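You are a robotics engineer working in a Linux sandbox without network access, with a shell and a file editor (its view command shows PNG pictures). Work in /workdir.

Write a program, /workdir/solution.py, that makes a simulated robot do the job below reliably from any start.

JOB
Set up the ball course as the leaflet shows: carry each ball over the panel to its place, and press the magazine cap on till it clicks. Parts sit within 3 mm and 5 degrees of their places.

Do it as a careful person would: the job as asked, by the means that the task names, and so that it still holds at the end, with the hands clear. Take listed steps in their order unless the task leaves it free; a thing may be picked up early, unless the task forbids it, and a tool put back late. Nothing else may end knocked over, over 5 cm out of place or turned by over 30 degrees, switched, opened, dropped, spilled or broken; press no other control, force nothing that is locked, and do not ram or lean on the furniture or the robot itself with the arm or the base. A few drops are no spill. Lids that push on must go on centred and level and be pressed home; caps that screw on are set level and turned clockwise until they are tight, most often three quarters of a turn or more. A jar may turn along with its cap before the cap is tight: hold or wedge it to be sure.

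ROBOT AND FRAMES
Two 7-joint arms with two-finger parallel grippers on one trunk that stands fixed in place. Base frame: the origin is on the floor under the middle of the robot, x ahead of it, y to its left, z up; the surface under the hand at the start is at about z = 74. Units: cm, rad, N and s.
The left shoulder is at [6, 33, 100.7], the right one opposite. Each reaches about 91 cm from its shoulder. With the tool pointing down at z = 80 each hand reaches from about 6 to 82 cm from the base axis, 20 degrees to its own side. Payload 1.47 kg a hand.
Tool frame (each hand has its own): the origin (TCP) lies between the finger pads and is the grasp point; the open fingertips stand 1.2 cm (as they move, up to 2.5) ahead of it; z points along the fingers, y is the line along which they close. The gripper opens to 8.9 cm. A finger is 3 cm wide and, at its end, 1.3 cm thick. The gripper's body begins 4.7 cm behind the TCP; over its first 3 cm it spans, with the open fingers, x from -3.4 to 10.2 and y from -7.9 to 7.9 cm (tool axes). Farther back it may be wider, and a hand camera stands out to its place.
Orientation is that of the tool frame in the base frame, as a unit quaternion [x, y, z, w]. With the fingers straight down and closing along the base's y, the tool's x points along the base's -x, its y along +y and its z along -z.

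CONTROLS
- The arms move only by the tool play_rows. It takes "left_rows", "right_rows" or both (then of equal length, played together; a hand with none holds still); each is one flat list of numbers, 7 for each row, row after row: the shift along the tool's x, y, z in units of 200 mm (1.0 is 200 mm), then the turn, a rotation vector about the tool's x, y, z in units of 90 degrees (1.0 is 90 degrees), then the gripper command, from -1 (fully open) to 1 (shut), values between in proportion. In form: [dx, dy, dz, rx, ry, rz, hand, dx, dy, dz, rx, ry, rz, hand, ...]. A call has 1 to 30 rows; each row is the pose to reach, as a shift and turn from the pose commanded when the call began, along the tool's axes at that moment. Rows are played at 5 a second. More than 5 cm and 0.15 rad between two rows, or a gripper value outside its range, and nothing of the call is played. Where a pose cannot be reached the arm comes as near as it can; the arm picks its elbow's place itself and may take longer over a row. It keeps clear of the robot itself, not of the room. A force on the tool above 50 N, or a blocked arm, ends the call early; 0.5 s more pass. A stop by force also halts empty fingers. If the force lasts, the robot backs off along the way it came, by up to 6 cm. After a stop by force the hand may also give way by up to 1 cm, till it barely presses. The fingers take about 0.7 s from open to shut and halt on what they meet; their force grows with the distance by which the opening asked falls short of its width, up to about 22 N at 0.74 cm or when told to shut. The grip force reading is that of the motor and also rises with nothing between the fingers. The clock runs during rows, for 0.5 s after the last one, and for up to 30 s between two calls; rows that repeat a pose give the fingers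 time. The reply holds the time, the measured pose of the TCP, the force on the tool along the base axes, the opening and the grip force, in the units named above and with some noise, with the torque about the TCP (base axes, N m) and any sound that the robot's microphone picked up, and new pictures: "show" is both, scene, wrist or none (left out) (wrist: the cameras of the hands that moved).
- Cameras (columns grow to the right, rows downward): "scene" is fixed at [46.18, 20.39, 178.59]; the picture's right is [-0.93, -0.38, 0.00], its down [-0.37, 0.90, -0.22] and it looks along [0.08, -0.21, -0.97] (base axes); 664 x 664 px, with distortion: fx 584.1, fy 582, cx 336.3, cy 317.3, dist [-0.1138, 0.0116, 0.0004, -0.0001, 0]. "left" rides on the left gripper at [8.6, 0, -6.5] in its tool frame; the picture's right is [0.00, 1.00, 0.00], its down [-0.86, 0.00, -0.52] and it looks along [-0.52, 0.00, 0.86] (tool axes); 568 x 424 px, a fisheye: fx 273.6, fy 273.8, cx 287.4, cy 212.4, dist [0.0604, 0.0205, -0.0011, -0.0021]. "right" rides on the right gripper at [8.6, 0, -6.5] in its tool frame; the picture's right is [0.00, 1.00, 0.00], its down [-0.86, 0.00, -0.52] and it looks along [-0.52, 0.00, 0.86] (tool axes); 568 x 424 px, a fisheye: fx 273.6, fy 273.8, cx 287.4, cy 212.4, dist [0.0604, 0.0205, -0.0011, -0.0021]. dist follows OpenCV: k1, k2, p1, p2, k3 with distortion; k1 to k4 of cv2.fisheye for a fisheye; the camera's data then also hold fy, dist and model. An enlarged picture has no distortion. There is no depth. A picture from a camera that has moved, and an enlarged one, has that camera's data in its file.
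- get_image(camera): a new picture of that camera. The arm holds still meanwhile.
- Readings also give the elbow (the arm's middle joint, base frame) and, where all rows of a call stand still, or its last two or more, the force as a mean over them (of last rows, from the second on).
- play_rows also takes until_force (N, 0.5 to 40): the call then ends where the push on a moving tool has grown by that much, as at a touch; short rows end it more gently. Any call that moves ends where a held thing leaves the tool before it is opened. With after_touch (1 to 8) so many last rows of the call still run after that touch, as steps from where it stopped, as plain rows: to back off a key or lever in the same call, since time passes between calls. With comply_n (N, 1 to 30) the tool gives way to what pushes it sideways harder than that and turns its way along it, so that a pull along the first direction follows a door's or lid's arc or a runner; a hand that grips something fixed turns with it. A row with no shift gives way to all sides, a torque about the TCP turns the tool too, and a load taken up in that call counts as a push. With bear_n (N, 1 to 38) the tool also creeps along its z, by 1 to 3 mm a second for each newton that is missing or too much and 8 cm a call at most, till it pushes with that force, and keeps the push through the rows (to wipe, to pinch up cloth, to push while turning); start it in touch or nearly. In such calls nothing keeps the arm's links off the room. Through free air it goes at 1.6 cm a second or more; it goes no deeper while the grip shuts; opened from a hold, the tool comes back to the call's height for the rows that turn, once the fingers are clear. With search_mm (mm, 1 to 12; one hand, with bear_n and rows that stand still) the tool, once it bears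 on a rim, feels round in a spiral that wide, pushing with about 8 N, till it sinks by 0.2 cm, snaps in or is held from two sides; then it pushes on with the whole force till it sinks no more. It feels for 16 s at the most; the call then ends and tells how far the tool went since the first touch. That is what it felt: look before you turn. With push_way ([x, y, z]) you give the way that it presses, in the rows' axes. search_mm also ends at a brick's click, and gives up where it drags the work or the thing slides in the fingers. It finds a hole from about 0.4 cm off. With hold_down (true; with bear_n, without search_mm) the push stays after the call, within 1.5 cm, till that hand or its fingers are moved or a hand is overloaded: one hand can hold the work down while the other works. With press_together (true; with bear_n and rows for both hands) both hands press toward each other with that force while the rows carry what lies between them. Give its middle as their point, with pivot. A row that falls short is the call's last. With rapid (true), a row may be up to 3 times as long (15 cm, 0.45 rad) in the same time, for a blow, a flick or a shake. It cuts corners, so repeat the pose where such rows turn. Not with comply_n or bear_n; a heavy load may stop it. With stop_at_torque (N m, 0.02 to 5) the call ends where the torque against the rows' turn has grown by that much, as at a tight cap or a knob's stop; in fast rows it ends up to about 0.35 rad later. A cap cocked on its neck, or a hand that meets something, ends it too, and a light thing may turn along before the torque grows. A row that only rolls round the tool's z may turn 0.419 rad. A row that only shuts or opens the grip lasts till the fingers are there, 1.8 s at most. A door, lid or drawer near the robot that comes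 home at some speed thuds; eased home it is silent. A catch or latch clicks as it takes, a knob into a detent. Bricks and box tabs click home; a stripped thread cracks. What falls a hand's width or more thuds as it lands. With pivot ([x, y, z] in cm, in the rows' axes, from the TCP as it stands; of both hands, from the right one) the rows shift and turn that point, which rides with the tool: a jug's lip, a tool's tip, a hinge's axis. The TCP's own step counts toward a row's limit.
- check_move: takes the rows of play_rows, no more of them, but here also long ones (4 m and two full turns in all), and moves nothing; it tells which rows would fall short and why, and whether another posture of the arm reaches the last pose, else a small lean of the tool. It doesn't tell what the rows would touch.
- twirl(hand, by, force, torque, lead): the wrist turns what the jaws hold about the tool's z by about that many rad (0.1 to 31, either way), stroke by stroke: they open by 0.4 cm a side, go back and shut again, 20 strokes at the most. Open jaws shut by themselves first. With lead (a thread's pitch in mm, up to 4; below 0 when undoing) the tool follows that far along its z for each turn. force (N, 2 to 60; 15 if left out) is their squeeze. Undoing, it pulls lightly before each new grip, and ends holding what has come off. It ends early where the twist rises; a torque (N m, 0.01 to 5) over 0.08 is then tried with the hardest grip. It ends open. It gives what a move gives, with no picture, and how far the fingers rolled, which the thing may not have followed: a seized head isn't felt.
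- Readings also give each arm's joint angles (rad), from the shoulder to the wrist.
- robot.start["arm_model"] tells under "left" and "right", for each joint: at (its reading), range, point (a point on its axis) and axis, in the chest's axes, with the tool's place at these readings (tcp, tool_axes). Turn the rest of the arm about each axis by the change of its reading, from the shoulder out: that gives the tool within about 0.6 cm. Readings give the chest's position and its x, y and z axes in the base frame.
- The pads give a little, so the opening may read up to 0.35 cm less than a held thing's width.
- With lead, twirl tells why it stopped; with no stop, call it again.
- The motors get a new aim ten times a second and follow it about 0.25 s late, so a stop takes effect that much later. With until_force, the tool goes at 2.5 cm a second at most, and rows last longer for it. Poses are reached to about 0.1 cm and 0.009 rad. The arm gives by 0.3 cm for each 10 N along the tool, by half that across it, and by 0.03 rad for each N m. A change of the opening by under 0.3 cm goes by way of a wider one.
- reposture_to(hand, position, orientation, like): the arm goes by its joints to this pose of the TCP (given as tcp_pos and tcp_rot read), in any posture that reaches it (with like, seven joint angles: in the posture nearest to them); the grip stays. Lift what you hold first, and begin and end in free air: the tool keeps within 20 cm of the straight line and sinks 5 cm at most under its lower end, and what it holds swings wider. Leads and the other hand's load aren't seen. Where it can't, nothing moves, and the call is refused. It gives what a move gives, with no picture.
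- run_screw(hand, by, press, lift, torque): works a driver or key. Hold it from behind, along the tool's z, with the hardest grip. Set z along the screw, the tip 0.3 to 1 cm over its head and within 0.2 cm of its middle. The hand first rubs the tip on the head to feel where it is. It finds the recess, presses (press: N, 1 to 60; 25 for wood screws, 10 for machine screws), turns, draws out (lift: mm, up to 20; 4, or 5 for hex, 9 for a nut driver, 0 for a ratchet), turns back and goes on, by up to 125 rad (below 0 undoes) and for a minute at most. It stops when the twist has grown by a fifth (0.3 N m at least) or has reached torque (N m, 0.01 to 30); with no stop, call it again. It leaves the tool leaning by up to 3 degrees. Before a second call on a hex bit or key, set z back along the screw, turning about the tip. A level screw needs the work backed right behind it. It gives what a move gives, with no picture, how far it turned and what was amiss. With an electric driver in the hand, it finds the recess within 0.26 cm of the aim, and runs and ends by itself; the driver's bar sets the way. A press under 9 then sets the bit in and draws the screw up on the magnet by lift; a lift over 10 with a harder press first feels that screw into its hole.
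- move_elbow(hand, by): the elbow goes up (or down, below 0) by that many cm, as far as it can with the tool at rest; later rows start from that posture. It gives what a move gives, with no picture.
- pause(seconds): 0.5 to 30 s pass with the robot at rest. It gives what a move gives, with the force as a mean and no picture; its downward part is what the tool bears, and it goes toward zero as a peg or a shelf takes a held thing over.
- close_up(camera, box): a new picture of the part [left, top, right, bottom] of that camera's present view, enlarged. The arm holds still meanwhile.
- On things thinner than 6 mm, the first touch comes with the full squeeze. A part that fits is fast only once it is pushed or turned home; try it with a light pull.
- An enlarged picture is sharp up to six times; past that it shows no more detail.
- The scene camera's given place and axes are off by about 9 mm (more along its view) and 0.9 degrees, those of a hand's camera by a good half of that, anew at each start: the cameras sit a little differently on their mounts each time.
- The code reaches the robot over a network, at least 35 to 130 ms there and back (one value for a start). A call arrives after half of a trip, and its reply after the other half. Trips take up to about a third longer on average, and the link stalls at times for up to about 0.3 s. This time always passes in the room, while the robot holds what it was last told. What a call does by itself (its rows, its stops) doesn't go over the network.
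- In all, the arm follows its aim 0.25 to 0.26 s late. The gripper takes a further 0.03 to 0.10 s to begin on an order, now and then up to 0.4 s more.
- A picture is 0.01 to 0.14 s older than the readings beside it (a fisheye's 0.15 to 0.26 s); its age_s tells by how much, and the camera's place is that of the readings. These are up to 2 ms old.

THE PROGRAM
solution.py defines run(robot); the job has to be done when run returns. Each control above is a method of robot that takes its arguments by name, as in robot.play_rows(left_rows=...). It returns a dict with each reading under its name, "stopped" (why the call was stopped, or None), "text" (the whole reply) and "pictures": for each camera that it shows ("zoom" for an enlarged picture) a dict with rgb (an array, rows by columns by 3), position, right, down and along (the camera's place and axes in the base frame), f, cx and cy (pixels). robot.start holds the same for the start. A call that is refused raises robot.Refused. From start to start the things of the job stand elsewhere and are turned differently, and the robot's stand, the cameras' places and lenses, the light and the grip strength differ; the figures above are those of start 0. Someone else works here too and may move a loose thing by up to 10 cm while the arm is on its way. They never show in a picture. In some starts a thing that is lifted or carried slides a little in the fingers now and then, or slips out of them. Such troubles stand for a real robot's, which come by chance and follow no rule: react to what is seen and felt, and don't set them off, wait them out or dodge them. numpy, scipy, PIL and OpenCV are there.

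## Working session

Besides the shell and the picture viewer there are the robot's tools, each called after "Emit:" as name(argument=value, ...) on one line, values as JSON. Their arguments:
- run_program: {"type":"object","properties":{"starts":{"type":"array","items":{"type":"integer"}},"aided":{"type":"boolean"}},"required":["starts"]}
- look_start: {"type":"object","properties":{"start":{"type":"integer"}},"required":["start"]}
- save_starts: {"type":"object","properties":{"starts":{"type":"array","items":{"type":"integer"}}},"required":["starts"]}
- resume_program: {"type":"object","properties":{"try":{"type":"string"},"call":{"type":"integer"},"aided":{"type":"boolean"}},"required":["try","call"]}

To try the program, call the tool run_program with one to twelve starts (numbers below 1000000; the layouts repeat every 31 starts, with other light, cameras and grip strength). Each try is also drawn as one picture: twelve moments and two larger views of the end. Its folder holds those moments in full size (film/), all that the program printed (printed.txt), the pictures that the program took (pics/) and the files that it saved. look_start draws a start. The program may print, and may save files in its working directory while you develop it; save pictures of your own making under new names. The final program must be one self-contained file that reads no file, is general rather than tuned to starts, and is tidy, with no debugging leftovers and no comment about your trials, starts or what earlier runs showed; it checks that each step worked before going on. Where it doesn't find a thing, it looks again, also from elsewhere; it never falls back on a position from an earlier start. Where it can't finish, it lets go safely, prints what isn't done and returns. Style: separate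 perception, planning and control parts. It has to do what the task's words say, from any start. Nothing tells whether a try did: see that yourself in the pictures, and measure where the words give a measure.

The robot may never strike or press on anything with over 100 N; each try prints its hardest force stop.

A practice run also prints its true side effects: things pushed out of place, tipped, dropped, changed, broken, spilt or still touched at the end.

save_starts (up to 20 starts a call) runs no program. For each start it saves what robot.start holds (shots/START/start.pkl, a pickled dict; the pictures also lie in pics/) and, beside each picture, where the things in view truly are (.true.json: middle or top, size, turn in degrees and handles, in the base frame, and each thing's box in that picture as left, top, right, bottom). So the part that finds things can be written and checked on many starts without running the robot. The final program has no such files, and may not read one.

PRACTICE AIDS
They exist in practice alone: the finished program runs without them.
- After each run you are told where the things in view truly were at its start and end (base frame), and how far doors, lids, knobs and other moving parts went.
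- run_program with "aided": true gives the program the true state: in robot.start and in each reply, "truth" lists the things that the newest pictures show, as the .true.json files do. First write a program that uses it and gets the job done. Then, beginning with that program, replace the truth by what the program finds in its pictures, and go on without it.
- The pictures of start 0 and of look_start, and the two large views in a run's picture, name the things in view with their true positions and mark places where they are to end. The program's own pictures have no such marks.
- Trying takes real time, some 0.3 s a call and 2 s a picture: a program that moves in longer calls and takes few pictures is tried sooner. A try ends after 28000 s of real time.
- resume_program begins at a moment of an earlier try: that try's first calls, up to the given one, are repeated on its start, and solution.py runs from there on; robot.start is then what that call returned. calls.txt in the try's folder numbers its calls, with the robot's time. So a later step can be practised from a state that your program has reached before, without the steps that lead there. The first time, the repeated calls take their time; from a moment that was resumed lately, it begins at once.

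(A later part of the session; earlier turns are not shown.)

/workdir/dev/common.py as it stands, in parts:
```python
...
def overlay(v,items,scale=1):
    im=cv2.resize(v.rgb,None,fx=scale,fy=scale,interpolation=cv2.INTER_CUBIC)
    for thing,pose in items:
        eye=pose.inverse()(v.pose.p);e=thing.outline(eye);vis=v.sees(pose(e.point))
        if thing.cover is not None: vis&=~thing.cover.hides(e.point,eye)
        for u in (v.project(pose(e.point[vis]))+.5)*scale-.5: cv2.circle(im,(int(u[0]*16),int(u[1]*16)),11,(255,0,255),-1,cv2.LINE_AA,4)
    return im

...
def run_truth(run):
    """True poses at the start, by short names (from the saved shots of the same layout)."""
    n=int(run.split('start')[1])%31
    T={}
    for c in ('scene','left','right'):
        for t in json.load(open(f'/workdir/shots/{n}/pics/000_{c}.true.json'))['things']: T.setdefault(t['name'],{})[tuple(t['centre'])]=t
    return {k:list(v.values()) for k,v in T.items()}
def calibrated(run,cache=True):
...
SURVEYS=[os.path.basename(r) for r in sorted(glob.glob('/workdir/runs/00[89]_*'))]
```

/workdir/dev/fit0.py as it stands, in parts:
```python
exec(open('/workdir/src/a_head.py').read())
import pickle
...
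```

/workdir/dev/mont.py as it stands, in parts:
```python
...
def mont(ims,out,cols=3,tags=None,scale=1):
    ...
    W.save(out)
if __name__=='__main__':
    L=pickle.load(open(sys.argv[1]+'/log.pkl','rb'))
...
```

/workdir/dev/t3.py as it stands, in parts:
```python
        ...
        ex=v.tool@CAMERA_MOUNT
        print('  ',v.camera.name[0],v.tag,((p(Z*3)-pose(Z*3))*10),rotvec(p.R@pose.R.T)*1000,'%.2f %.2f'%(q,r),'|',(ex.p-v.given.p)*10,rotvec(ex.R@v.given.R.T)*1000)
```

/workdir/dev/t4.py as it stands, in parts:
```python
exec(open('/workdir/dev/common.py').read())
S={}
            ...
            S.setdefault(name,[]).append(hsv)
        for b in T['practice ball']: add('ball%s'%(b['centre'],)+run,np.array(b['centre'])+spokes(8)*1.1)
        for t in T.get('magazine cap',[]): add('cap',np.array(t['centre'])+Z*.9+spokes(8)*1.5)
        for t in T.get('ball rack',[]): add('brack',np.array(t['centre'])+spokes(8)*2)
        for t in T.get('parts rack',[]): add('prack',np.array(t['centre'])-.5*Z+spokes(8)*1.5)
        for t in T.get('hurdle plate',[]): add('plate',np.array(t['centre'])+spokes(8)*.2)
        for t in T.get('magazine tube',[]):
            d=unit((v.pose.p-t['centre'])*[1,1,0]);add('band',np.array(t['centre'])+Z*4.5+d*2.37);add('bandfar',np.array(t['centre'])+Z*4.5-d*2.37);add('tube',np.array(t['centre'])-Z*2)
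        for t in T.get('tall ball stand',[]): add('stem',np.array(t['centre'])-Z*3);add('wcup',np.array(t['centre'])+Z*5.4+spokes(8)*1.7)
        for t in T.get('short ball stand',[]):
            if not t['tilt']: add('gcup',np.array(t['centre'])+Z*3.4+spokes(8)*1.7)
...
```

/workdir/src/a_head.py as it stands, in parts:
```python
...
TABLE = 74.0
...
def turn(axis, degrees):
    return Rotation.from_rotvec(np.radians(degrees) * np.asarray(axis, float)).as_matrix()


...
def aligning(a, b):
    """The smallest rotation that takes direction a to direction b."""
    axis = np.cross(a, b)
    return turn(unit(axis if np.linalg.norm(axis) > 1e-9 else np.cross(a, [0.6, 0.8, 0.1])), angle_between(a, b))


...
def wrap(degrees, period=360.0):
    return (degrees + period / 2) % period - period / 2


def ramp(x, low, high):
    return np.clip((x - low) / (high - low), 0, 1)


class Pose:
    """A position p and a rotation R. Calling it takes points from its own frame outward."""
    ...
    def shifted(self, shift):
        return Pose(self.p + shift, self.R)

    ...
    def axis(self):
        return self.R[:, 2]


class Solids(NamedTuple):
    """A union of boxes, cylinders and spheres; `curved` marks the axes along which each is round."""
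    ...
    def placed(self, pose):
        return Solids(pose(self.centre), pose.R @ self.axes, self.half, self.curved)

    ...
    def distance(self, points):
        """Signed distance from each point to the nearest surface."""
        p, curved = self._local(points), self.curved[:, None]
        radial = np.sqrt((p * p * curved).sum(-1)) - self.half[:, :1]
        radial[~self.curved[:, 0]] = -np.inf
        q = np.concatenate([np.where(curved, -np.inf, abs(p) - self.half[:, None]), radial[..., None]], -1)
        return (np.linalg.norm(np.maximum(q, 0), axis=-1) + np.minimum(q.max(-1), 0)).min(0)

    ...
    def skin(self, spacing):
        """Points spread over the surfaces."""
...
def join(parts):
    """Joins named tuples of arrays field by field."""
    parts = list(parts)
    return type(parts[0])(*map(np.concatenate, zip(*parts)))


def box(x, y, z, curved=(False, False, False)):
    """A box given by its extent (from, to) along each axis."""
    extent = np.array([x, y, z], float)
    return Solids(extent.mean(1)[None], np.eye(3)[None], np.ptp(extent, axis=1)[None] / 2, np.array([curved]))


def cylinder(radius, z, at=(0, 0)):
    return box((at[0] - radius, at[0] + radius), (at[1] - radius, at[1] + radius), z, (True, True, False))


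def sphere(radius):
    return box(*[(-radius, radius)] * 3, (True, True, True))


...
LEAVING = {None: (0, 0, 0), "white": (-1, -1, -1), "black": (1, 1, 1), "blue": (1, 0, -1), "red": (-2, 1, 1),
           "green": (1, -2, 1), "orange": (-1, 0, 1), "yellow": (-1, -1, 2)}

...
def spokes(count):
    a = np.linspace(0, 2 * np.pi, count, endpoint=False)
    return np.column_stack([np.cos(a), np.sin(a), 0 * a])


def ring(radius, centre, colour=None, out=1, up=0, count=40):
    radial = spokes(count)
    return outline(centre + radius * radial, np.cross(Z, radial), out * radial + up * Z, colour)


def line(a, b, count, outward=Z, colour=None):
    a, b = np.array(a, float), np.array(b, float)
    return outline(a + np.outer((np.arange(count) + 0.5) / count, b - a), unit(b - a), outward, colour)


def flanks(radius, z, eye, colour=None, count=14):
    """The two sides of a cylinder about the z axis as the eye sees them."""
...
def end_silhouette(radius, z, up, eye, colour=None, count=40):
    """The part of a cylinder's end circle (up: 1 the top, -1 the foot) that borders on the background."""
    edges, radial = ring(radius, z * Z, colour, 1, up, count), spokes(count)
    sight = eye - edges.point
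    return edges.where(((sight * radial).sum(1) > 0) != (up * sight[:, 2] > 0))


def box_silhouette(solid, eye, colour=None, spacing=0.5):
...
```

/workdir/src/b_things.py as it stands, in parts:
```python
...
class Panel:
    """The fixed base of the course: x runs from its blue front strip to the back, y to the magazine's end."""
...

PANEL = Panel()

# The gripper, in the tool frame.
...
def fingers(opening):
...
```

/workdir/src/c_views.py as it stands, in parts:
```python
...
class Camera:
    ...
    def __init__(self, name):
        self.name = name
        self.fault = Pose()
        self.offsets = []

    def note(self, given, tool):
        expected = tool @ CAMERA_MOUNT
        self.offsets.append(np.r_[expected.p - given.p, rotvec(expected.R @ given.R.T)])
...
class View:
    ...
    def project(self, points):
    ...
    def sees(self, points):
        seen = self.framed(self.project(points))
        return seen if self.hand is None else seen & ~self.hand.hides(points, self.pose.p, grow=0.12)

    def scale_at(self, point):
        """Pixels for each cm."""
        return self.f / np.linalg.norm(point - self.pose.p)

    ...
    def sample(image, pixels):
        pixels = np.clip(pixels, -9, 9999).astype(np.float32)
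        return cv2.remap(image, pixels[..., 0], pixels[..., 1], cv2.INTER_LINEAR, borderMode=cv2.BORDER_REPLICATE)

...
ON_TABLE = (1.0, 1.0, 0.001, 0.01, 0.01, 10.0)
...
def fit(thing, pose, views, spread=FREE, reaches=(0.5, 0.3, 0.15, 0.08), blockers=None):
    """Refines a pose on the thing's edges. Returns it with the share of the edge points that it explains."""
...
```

View /workdir/v/a.png

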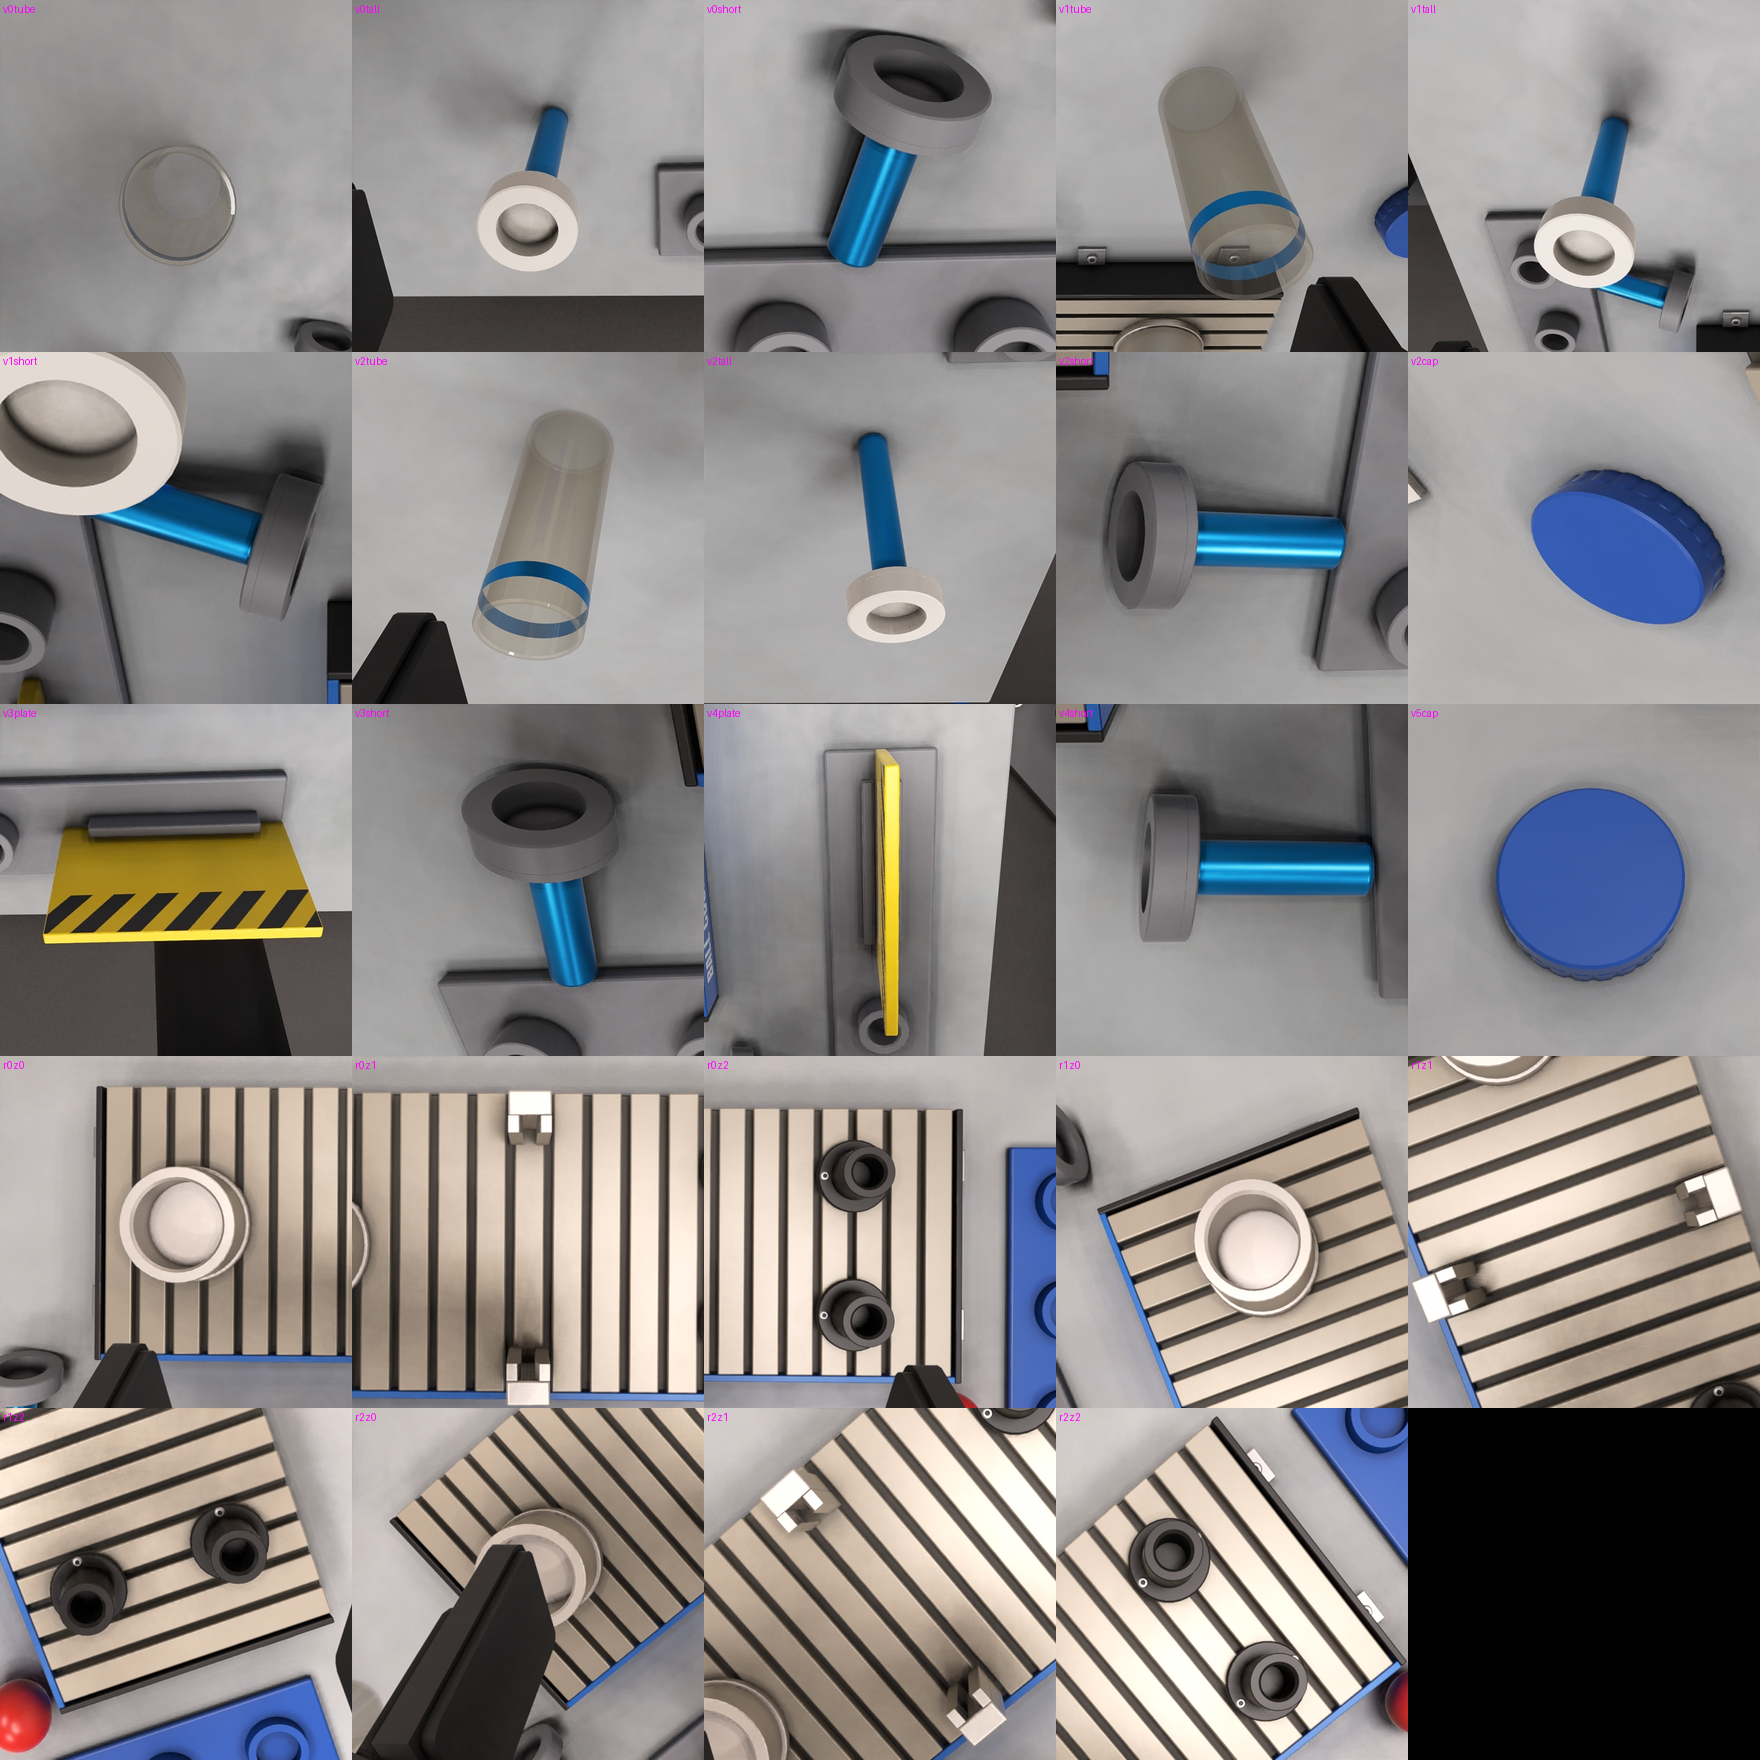

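```bash
cd /workdir && python3 - <<'EOF'
s=open('src/b_things.py').read()
a,b=s.split('PANEL = Panel()\n')
new='''
class Thing:
    """A loose thing, as perception and planning know it.

    `solids` is the room it takes, `cover` the part that hides its own edges, `marks` a list of
    (colour, weight, points) that tell it from its surroundings, and `rests` the ways it can lie on a level.
    """
    cover = None
    rests = [Pose()]
    supports = (0.0,)

    def __repr__(self):
        return self.name


def turned(rest, period=360, step=10):
    return [Pose(R=turn(Z, yaw)) @ rest for yaw in range(0, period, step)]


def on_axis(heights):
    return np.outer(heights, Z)


def grid(x, y, z):
    return np.array(list(itertools.product(x, y, z)), float)


class Ball(Thing):
    RADIUS = 1.9
    solids = sphere(RADIUS)
    rests = [Pose(RADIUS * Z)]
    supports = (0.0, 0.5)

    def __init__(self, colour):
        self.name, self.colour = colour + " ball", colour
        self.marks = [(colour, 1, np.vstack([0 * Z, 1.1 * spokes(8)])), (colour, -1, 3.2 * spokes(12))]

    def outline(self, eye):
        share, facing = self.RADIUS / np.linalg.norm(eye), aligning(Z, eye)
        edges = ring(self.RADIUS * np.sqrt(1 - share ** 2), self.RADIUS * share * Z, self.colour, count=48)
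        return edges._replace(**{key: getattr(edges, key) @ facing.T for key in ("point", "tangent", "outward")})


class Cap(Thing):
    name = "cap"
    RADIUS, HEIGHT = 2.75, 1.8
    solids = cylinder(RADIUS, (0, HEIGHT))
    marks = [("blue", 1, np.vstack([0 * Z, 2 * spokes(10)]) + Z), ("blue", -1, 4.2 * spokes(12) + Z)]
    supports = (0.0, 0.8)

    def outline(self, eye):
        return join([end_silhouette(self.RADIUS - 0.05, self.HEIGHT - 0.05, 1, eye, "blue", 60),
                     end_silhouette(self.RADIUS, 0.05, -1, eye, "blue", 60), flanks(self.RADIUS, (0.3, 1.5), eye, "blue", 4)])


class Tube(Thing):
    name = "tube"
    RADIUS, HEIGHT, BAND = 2.34, 12.2, (10.2, 11.0)
    solids = cylinder(RADIUS, (0, HEIGHT))
    marks = [("azure", 1.0, RADIUS * spokes(16) + 10.6 * Z), ("beige", 0.7, on_axis(np.arange(2, 9))),
             ("beige", -0.5, np.vstack([5.5 * spokes(8) + 3 * Z, 5.5 * spokes(8) + 7 * Z])), ("azure", -0.5, on_axis([3, 5]))]
    supports = (0.0, 0.8)

    def outline(self, eye):
        return join([ring(self.RADIUS + 0.02, self.BAND[0] * Z, "blue", 0, -1), ring(self.RADIUS + 0.02, self.BAND[1] * Z, "blue", 0, 1),
                     flanks(self.RADIUS, (0.5, 9.8), eye, "tinted"), end_silhouette(self.RADIUS, 0, -1, eye, "tinted"),
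                     end_silhouette(self.RADIUS, self.HEIGHT, 1, eye, "tinted")])


class Stand(Thing):
    STEM, CUP, HOLLOW, CUP_HEIGHT = 0.79, 2.1, 1.3, 1.2
    supports = (0.0, 0.8)

    def __init__(self, name, height, cup_colour):
        self.name, self.height, self.neck, self.cup_colour = name, height, height - self.CUP_HEIGHT, cup_colour
        self.solids = self.cover = join([cylinder(self.STEM, (0, self.neck)), cylinder(self.CUP, (self.neck, height))])
        stem, cup = np.arange(0.5, self.neck - 0.9), 1.5 * spokes(8) + (height - 0.6) * Z
        self.marks = [("azure", 1.5, on_axis(stem)), ("azure", -1, np.vstack([2.2 * spokes(8) + 2 * Z, on_axis([-1.5, height + 1])])),
                      (cup_colour, 0.4, cup)]
        lean = 90 - np.degrees(np.arctan2(self.CUP - self.STEM, self.neck))
        self.rests = [Pose()] + turned(Pose((-height / 2, 0, self.STEM * np.sin(np.radians(lean))), turn(Y, lean)))

    def outline(self, eye):
        colour = "white" if self.cup_colour == "white" else None
        return join([ring(self.CUP, self.height * Z, count=48), ring(self.HOLLOW, self.height * Z, count=24),
                     end_silhouette(self.CUP, self.neck, -1, eye), flanks(self.CUP, (self.neck + 0.2, self.height - 0.2), eye, colour, 3),
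                     flanks(self.STEM, (0.3, self.neck - 0.2), eye, "blue", int(3 * self.neck)),
                     end_silhouette(self.STEM, 0.03, -1, eye, "blue", 20)])


class Plate(Thing):
    name = "hurdle plate"
    HEIGHT = 8.5
    solids = box((-6, 6), (-0.3, 0.3), (0, HEIGHT))
    marks = [("yellow", 1, grid(np.arange(-5, 5.1, 2), [0], [2, 4, 5.5, 8.2])),
             ("yellow", -1, np.vstack([grid([-8, 8], [0], [4, 8]), grid([-4, 0, 4], [-5, 5], [8])]))]
    rests = turned(Pose(), 180, 6)
    supports = (0.8,)

    def outline(self, eye):
        tops = [line((-6, 0.3 * s, self.HEIGHT), (6, 0.3 * s, self.HEIGHT), 24, s * Y - Z, "white") for s in (-1, 1) if s * eye[1] > 1]
        return join([box_silhouette(self.solids, eye, "yellow"), *tops])


class PartsRack(Thing):
    name = "parts rack"
    BASE = box((-13, 13), (-3, 3), (0, 0.8))
    SOCKETS = (-10.5, -4.5)
    solids = join([BASE, box((3, 11), (-1.1, 1.1), (0, 2.2)), *(cylinder(1.45, (0, 2.6), (x, 0)) for x in SOCKETS)])
    cover = solids
    marks = [("grey", 1, grid(np.arange(-12, 12.1, 3), [-2.2, 2.2], [0.5])),
             ("grey", -1, np.vstack([grid(np.arange(-12, 12.1, 4), [-4.5, 4.5], [0.5]), grid([-14.5, 14.5], [-2, 0, 2], [0.5])]))]
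    rests = turned(Pose(), 360, 4)

    def outline(self, eye):
        return join([box_silhouette(self.BASE, eye, "black", 1.0),
                     *(ring(r, (x, 0, 2.6), count=20) for x in self.SOCKETS for r in (0.95, 1.4))])


class BallRack(Thing):
    name = "ball rack"
    BASE = box((-6.8, 6.8), (-10.2, 10.2), (0, 0.5))
    solids = join([BASE, *(cylinder(1.75, (0, 1.1), at) for at in grid((-3.4, 3.4), (-6.8, 0, 6.8), [0]))])
    marks = [("blue", 1, grid([-6, -2, 2, 6], [-9.4, -5, 0, 5, 9.4], [0.5])),
             ("blue", -1, np.vstack([grid([-8, 8], [-9, -3, 3, 9], [0.5]), grid([-5, 0, 5], [-11.5, 11.5], [0.5])]))]
    rests = turned(Pose(), 180, 4)

    def outline(self, eye):
        return box_silhouette(self.BASE, eye, "blue", 1.0)


class Binder(Thing):
    name = "binder"
    solids = box((-14.25, 14.25), (-3.9, 3.9), (0, 31.8))
    marks = [("blue", 1, grid([-13, -7, 0, 7, 13], [-3, 3], [1, 8, 16])),
             ("blue", -1, np.vstack([grid([-12, -4, 4, 12], [-5.5, 5.5], [1]), grid([-16, 16], [-2, 2], [1, 8])]))]
    rests = turned(Pose(), 180, 6)

    def outline(self, eye):
        return box_silhouette(self.solids, eye, "blue", 1.5)


class Leaflet(Thing):
    """A card folded like a tent; its origin is the middle of the printed side's lower edge, x pointing to the back."""
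    name = "leaflet"
    LEAN, LENGTH = 20.0, 28.0
    FACE = Pose(R=turn(Y, LEAN))
    SHEET = box((0, 0.1), (-21, 21), (0, LENGTH)).placed(FACE)
    solids = join([box((0, 1), (-21, 21), (0, LENGTH)).placed(FACE), box((8, 19.3), (-21, 21), (0, 20))])
    marks = [("white", 1, FACE(grid([0], np.arange(-20, 20.1, 4), [1, 4, 8]))),
             ("white", -1, np.vstack([grid([-1.5], np.arange(-20, 20.1, 5), [0]), FACE(grid([0], [-22.5, 22.5], [1, 4, 8]))]))]
    rests = turned(Pose(), 360, 4)

    def outline(self, eye):
        return box_silhouette(self.SHEET, eye, "white", 1.5)


PANEL, PLATE, TUBE, CAP = Panel(), Plate(), Tube(), Cap()
SHORT_STAND, TALL_STAND = Stand("short stand", 6.8, "grey"), Stand("tall stand", 10.8, "white")
BLACK, WHITE, RED, ORANGE, GREEN = (Ball(colour) for colour in ("black", "white", "red", "orange", "green"))
PARTS = (PLATE, TUBE, TALL_STAND, SHORT_STAND, CAP, BLACK, WHITE, RED, ORANGE, GREEN)
BYSTANDERS = (PartsRack(), BallRack(), Leaflet(), Binder())
'''
open('src/b_things.py','w').write(a+new+b)
s=open('src/a_head.py').read()
s=s.replace('''"yellow": (-1, -1, 2)}''','''"yellow": (-1, -1, 2), "tinted": (0, 1, 2)}''')
open('src/a_head.py','w').write(s)
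EOF
cat > src/d_find.py <<'EOF'


HUES = {"red": (2, 14, 0.5), "orange": (27, 11, 0.55), "yellow": (48, 11, 0.35), "green": (136, 30, 0.4),
        "azure": (203, 12, 0.2), "blue": (224, 11, 0.38)}
COLOURS = (*HUES, "black", "white", "grey", "beige")


def colour_maps(view, panel):
    """For each pixel: how well it fits each colour, judged against the table's, and lastly whether it shows the room."""
    if "colours" not in view.cache:
        points = panel(grid(np.arange(-20, 21, 1.5), np.arange(-45, 41, 1.5), [0]))
        points = points[PANEL.solids.placed(panel).distance(points) > 2]
        points = points[view.sees(points)]
        if len(points) > 250 or view.camera.table_colour is None:
            view.camera.table_colour = np.median(view.sample(view.smooth, view.project(points)[None])[0], axis=0)
        hue, saturation, value = cv2.split(cv2.cvtColor(view.smooth / np.float32(view.camera.table_colour), cv2.COLOR_RGB2HSV))
        bright = min(1.2, 240 / view.camera.table_colour.max())
        lit, neutral = ramp(value, 0.2, 0.35), 1 - ramp(saturation, 0.15, 0.3)
        maps = [(1 - ramp(abs(wrap(hue - middle)), 0.6 * width, 1.2 * width)) * ramp(saturation, 0.6 * least, 1.2 * least) * lit
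                for middle, width, least in HUES.values()]
        maps += [1 - ramp(value, 0.3, 0.45), ramp(value, 0.3 + 0.7 * bright - 0.08, bright + 0.03) * neutral,
                 ramp(value, 0.3, 0.45) * (1 - ramp(value, 0.8, 0.95)) * neutral,
                 (1 - ramp(abs(hue - 42), 15, 30)) * ramp(saturation, 0.04, 0.1) * neutral * ramp(value, 0.4, 0.55) * (1 - ramp(value, 1.0, 1.1))]
        room = view.room_mask()
        view.cache["colours"] = (255 * np.stack([*maps, np.ones_like(hue)], -1) * room[..., None]).astype(np.uint8)
    return view.cache["colours"]


def colours_at(views, panel, points):
    """The mean fit of each colour at the points, over the views that show them."""
    total = np.zeros((*points.shape[:-1], len(COLOURS) + 1), np.float32)
    for view in views:
        u, v = np.moveaxis(np.clip(view.project(points).round(), 0, view.size - 1).astype(int), -1, 0)
        total += colour_maps(view, panel)[v, u]
    return total[..., :-1] / np.maximum(total[..., -1:], 255 * min(2, len(views)))


class Sighting(NamedTuple):
    pose: Pose
    edges: float
    colours: float

    @property
    def score(self):
        return self.edges * max(self.colours, 0) ** 0.5


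class Search:
    """Seeks things in a patch of the table: first by their colours, level by level, then by their edges."""
    STEP = 0.5

    def __init__(self, views, panel, middle, half):
        self.views, self.panel, self.layers = views, panel, {}
        x, y = (m + np.arange(-h, h + 0.01, self.STEP) for m, h in zip(middle, half))
        self.floor = grid(x, y, [TABLE]).reshape(len(x), len(y), 3)
        self.on_panel = PANEL.solids.placed(panel).distance(self.floor.reshape(-1, 3) + 2 * Z).reshape(len(x), len(y)) < 0

    def layer(self, height):
        level = round(height / self.STEP)
        if level not in self.layers:
            colours = colours_at(self.views, self.panel, self.floor + level * self.STEP * Z)
            self.layers[level] = np.ascontiguousarray(np.moveaxis(colours, -1, 0))
        return self.layers[level]

    def colour_score(self, thing, rest):
        total, (rows, columns) = np.zeros(self.floor.shape[:2], np.float32), self.floor.shape[:2]
        for colour, weight, points in thing.marks:
            for x, y, z in rest(points):
                i, j = round(x / self.STEP), round(y / self.STEP)
                source = self.layer(max(z, 0))[COLOURS.index(colour), max(i, 0):max(rows + i, 0), max(j, 0):max(columns + j, 0)]
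                total[max(-i, 0):, max(-j, 0):][:source.shape[0], :source.shape[1]] += weight / len(points) * source
        return total

    def candidates(self, thing, count):
        found = []
        for rest in thing.rests:
            score = self.colour_score(thing, rest.shifted(thing.supports[0] * Z)) * ~self.on_panel
            peaks = np.argwhere((score >= cv2.dilate(score, np.ones((7, 7)))) & (score > 0.12))
            found += [(score[i, j], rest.shifted(self.floor[i, j])) for i, j in peaks]
        chosen = []
        for _, pose in sorted(found, key=lambda entry: -entry[0]):
            if len(chosen) < count and all(np.linalg.norm(pose.p - other.p) > 1.5 or np.trace(pose.R.T @ other.R) < 2.9 for other in chosen):
                chosen.append(pose)
        return chosen

    def find(self, thing, blockers=None, count=4):
        """The best sightings of a thing, best first."""
        sightings = [examine(thing, pose.shifted(height * Z), self.views, self.panel, blockers)
                     for pose in self.candidates(thing, count) for height in thing.supports]
        return sorted(sightings, key=lambda sighting: -sighting.score)


def examine(thing, pose, views, panel, blockers=None, spread=ON_TABLE, reaches=(0.9, 0.5, 0.3, 0.15)):
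    """Fits the thing near a pose, and tells how well its edges and colours show there."""
    pose, edges = fit(thing, pose, views, spread, reaches, blockers)
    colours = sum(weight * colours_at(views, panel, pose(points))[:, COLOURS.index(colour)].mean()
                  for colour, weight, points in thing.marks)
    return Sighting(pose, float(edges), float(colours))
EOF
python3 - <<'EOF'
s=open('/workdir/src/c_views.py').read()
s=s.replace("""        self.offsets = []

    def note""","""        self.offsets = []
        self.table_colour = None

    def note""")
s=s.replace('''    def scale_at(self, point):''','''    def room_mask(self):
        """1 where the picture shows the room, 0 on its border, its dark corners and the hand's own fingers."""
        mask = np.zeros(self.rgb.shape[:2], np.uint8)
        mask[1:-1, 1:-1] = 1
        if self.lens.get("model") == "fisheye":
            rows, columns = np.indices(mask.shape)
            mask[np.hypot(columns - self.lens["cx"], rows - self.lens["cy"]) > 1.1 * self.f] = 0
        if self.hand is not None:
            for i in range(len(self.hand.centre)):
                pixels = self.project(Solids(*(field[i:i + 1] for field in self.hand)).skin(2.0))
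                cv2.fillConvexPoly(mask, cv2.convexHull(np.clip(pixels, -3000, 3000).astype(np.int32)), 0)
        return cv2.erode(mask, np.ones((5, 5)))

    def scale_at(self, point):''')
open('/workdir/src/c_views.py','w').write(s)
EOF
cat > dev/t5.py <<'EOF'
exec(open('/workdir/dev/common.py').read())
NAMES={'hurdle plate':'hurdle plate','tube':'magazine tube','tall stand':'tall ball stand','short stand':'short ball stand','cap':'magazine cap','parts rack':'parts rack','ball rack':'ball rack','binder':'ring binder','leaflet':'leaflet'}
def err(thing,pose,T):
    c=pose((thing.solids.centre[0] if not isinstance(thing,Stand) else Z*thing.height/2))
    L=T.get(NAMES.get(thing.name,'practice ball'),[])
    if isinstance(thing,(PartsRack,BallRack,Leaflet,Binder)): return min([np.linalg.norm((c-t['centre'])[:2]) for t in L],default=-1)
    return min([np.linalg.norm(c-t['centre']) for t in L],default=-1)
if __name__=='__main__':
  for run in SURVEYS[int(sys.argv[1]):int(sys.argv[2])]:
    P,V=calibrated(run);T=run_truth(run);t=time.time()
    W=[v for v in V[3:] if 'zoom' not in v.tag]
    S=Search(W,P,P.p[:2]+[8,-8],(42,62));out=[];items=[]
    for thing in PARTS+BYSTANDERS:
        s=S.find(thing,PANEL.solids.placed(P))
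        if not s: out.append(f'{thing.name}: NONE');continue
        other=[x for x in s if np.linalg.norm(x.pose.p-s[0].pose.p)>1.5]
        out.append('%s %.2f/%.2f e%.2f (%.2f)'%(thing.name[:6],s[0].edges,s[0].colours,err(thing,s[0].pose,T),other[0].score if other else 0))
        items.append((thing,s[0].pose))
    print(run[4:],'%.0fs'%(time.time()-t),' | '.join(out))
  mont([overlay(v,items,1.5) for v in W[:4]],'v/a.png',2)
EOF
python3 dev/t5.py 0 3
```

```text
start31 21s hurdle 0.83/0.94 e0.11 (0.08) | tube 0.63/0.63 e0.05 (0.04) | tall s 0.38/0.86 e1.41 (0.23) | short  0.70/1.43 e0.17 (0.29) | cap 0.90/1.00 e0.09 (0.20) | black  1.00/0.80 e0.04 (0.21) | white  0.95/0.96 e0.02 (0.14) | red ba 0.64/1.00 e0.19 (0.00) | orange 0.99/0.97 e0.14 (0.04) | green  1.00/1.00 e0.08 (0.01) | parts  0.53/0.59 e0.57 (0.18) | ball r 0.74/0.99 e0.07 (0.00) | leafle 0.69/0.67 e-1.00 (0.06) | binder 0.32/0.08 e-1.00 (0.09)
start36 18s hurdle 0.79/0.82 e0.09 (0.06) | tube 0.15/0.32 e56.56 (0.06) | tall s 0.80/0.61 e0.03 (0.25) | short  0.86/0.74 e0.04 (0.24) | cap 0.92/1.00 e0.14 (0.21) | black  0.94/0.81 e0.10 (0.08) | white  0.88/0.93 e0.51 (0.15) | red ba 0.90/0.95 e0.15 (0.04) | orange 0.78/0.93 e0.55 (0.04) | green  0.94/0.96 e0.51 (0.01) | parts  0.24/0.44 e71.08 (0.00) | ball r 0.76/0.94 e0.04 (0.29) | leafle 0.49/0.44 e-1.00 (0.32) | binder 0.90/0.44 e-1.00 (0.10)
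start44 21s hurdle 0.81/0.91 e0.07 (0.07) | tube 0.69/0.95 e0.06 (0.10) | tall s 0.82/0.92 e0.02 (0.17) | short  0.54/0.71 e1.06 (0.21) | cap 0.83/0.99 e0.09 (0.21) | black  0.98/0.85 e0.04 (0.22) | white  0.89/0.86 e0.09 (0.20) | red ba 0.82/0.99 e0.11 (0.02) | orange 0.92/0.98 e0.08 (0.05) | green  0.94/0.98 e0.09 (0.01) | parts  0.51/0.44 e0.03 (0.17) | ball r 0.74/0.93 e0.01 (0.03) | leafle 0.63/0.56 e-1.00 (0.33) | binder 0.88/0.44 e-1.00 (0.08)
```

View /workdir/v/a.png

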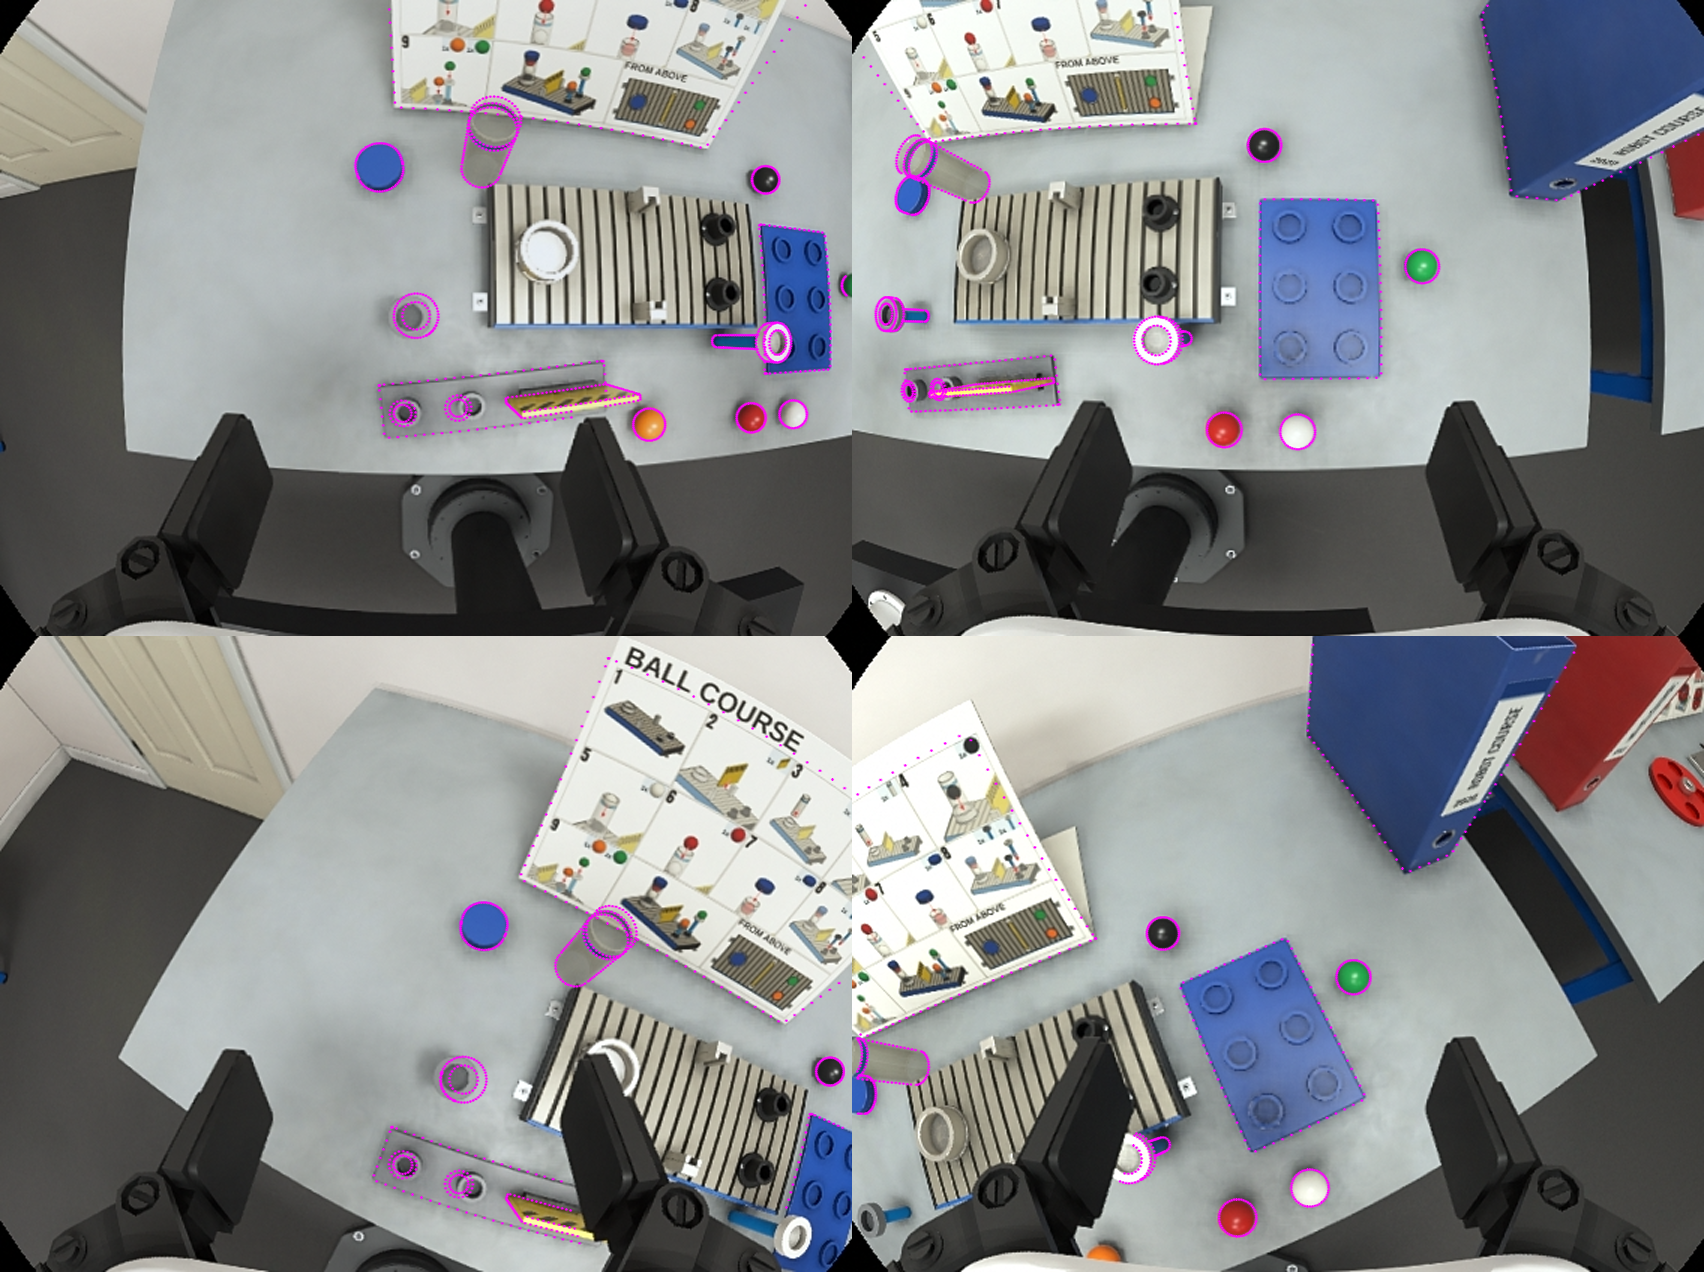

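```bash
cd /workdir && cat > dev/t6.py <<'EOF'
exec(open('/workdir/dev/t5.py').read().split("if __name__")[0])
run=sys.argv[1]
P,V=calibrated(run);T=run_truth(run)
W=[v for v in V[3:] if 'zoom' not in v.tag]
S=Search(W,P,P.p[:2]+[8,-8],(42,62));items=[]
for thing in PARTS+BYSTANDERS:
    if not any(thing.name.startswith(a) for a in sys.argv[2:]): continue
    t=time.time();C=S.candidates(thing,4);t1=time.time()
    print(thing,[(c.p.round(1).tolist(),round(float(c.axis[2]),1)) for c in C],'truth',[x['centre'] for x in T.get(NAMES.get(thing.name,'practice ball'),[])])
    s=S.find(thing,PANEL.solids.placed(P));print('  t %.1f %.1f'%(t1-t,time.time()-t1))
    for x in s[:3]: print('   ',x.pose.p,'%.2f %.2f'%(x.edges,x.colours))
    items.append((thing,s[0].pose))
mont([overlay(v,items,1)[:424] for v in W],'v/a.png',3)
EOF
python3 dev/t6.py 008_start44 short; python3 dev/t6.py 008_start31 tall;python3 dev/t6.py 008_start36 tube white parts
```

```text
short stand [([56.0, -23.0, 74.0], 1.0), ([53.8, -25.6, 74.8], 0.2), ([54.9, -26.2, 74.8], 0.2), ([58.0, 15.0, 74.0], 1.0)] truth [[58.5, 15.8, 77.4]]
  t 2.1 3.0
    [58.6  15.12 74.8 ] 0.54 0.71
    [58.54 14.95 74.  ] 0.36 0.92
    [ 53.95 -25.57  74.77] 0.22 0.92
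tall stand [([53.0, 33.0, 74.0], 1.0), ([47.4, 24.4, 74.8], 0.1), ([46.6, 23.0, 74.8], 0.1), ([57.5, 21.2, 74.8], 0.1)] truth [[53.0, 34.3, 79.4]]
  t 2.2 2.8
    [53.18 33.16 74.8 ] 0.38 0.86
    [53.08 33.42 74.  ] 0.28 0.93
    [46.4  22.7  74.78] 0.26 0.77
tube [([51.0, 22.0, 74.0], 1.0), ([47.0, 21.5, 74.0], 1.0), ([75.0, -28.5, 74.0], 1.0), ([75.0, -20.5, 74.0], 1.0)] truth [[49.0, 21.8, 80.1]]
  t 1.5 2.5
    [ 74.58 -28.64  74.  ] 0.15 0.32
    [ 74.9  -28.67  74.8 ] 0.13 0.30
    [ 75.17 -20.66  74.  ] 0.11 0.35
white ball [([67.5, -23.0, 75.9], 1.0), ([74.0, -18.0, 75.9], 1.0), ([75.0, -7.0, 75.9], 1.0), ([72.0, -74.0, 75.9], 1.0)] truth [[35.6, -19.3, 75.9], [67.4, -22.8, 75.9], [48.2, -28.7, 76.4], [43.2, -44.3, 75.9], [62.5, -43.7, 75.9]]
  t 0.0 1.9
    [ 67.32 -22.72  76.4 ] 0.88 0.93
    [ 67.54 -22.92  75.9 ] 0.87 0.92
    [ 74.74 -18.15  75.9 ] 0.21 0.52
parts rack [([76.5, -55.0, 74.0], 1.0), ([76.5, -55.0, 74.0], 1.0), ([33.5, -71.5, 74.0], 1.0), ([33.5, -71.5, 74.0], 1.0)] truth [[40.8, 6.1, 75.3]]
  t 0.6 1.3
    [ 76.32 -55.47  74.  ] 0.24 0.44
    [ 76.31 -55.04  74.  ] 0.14 0.47
    [ 33.5  -71.17  74.  ] 0.00 0.07
```

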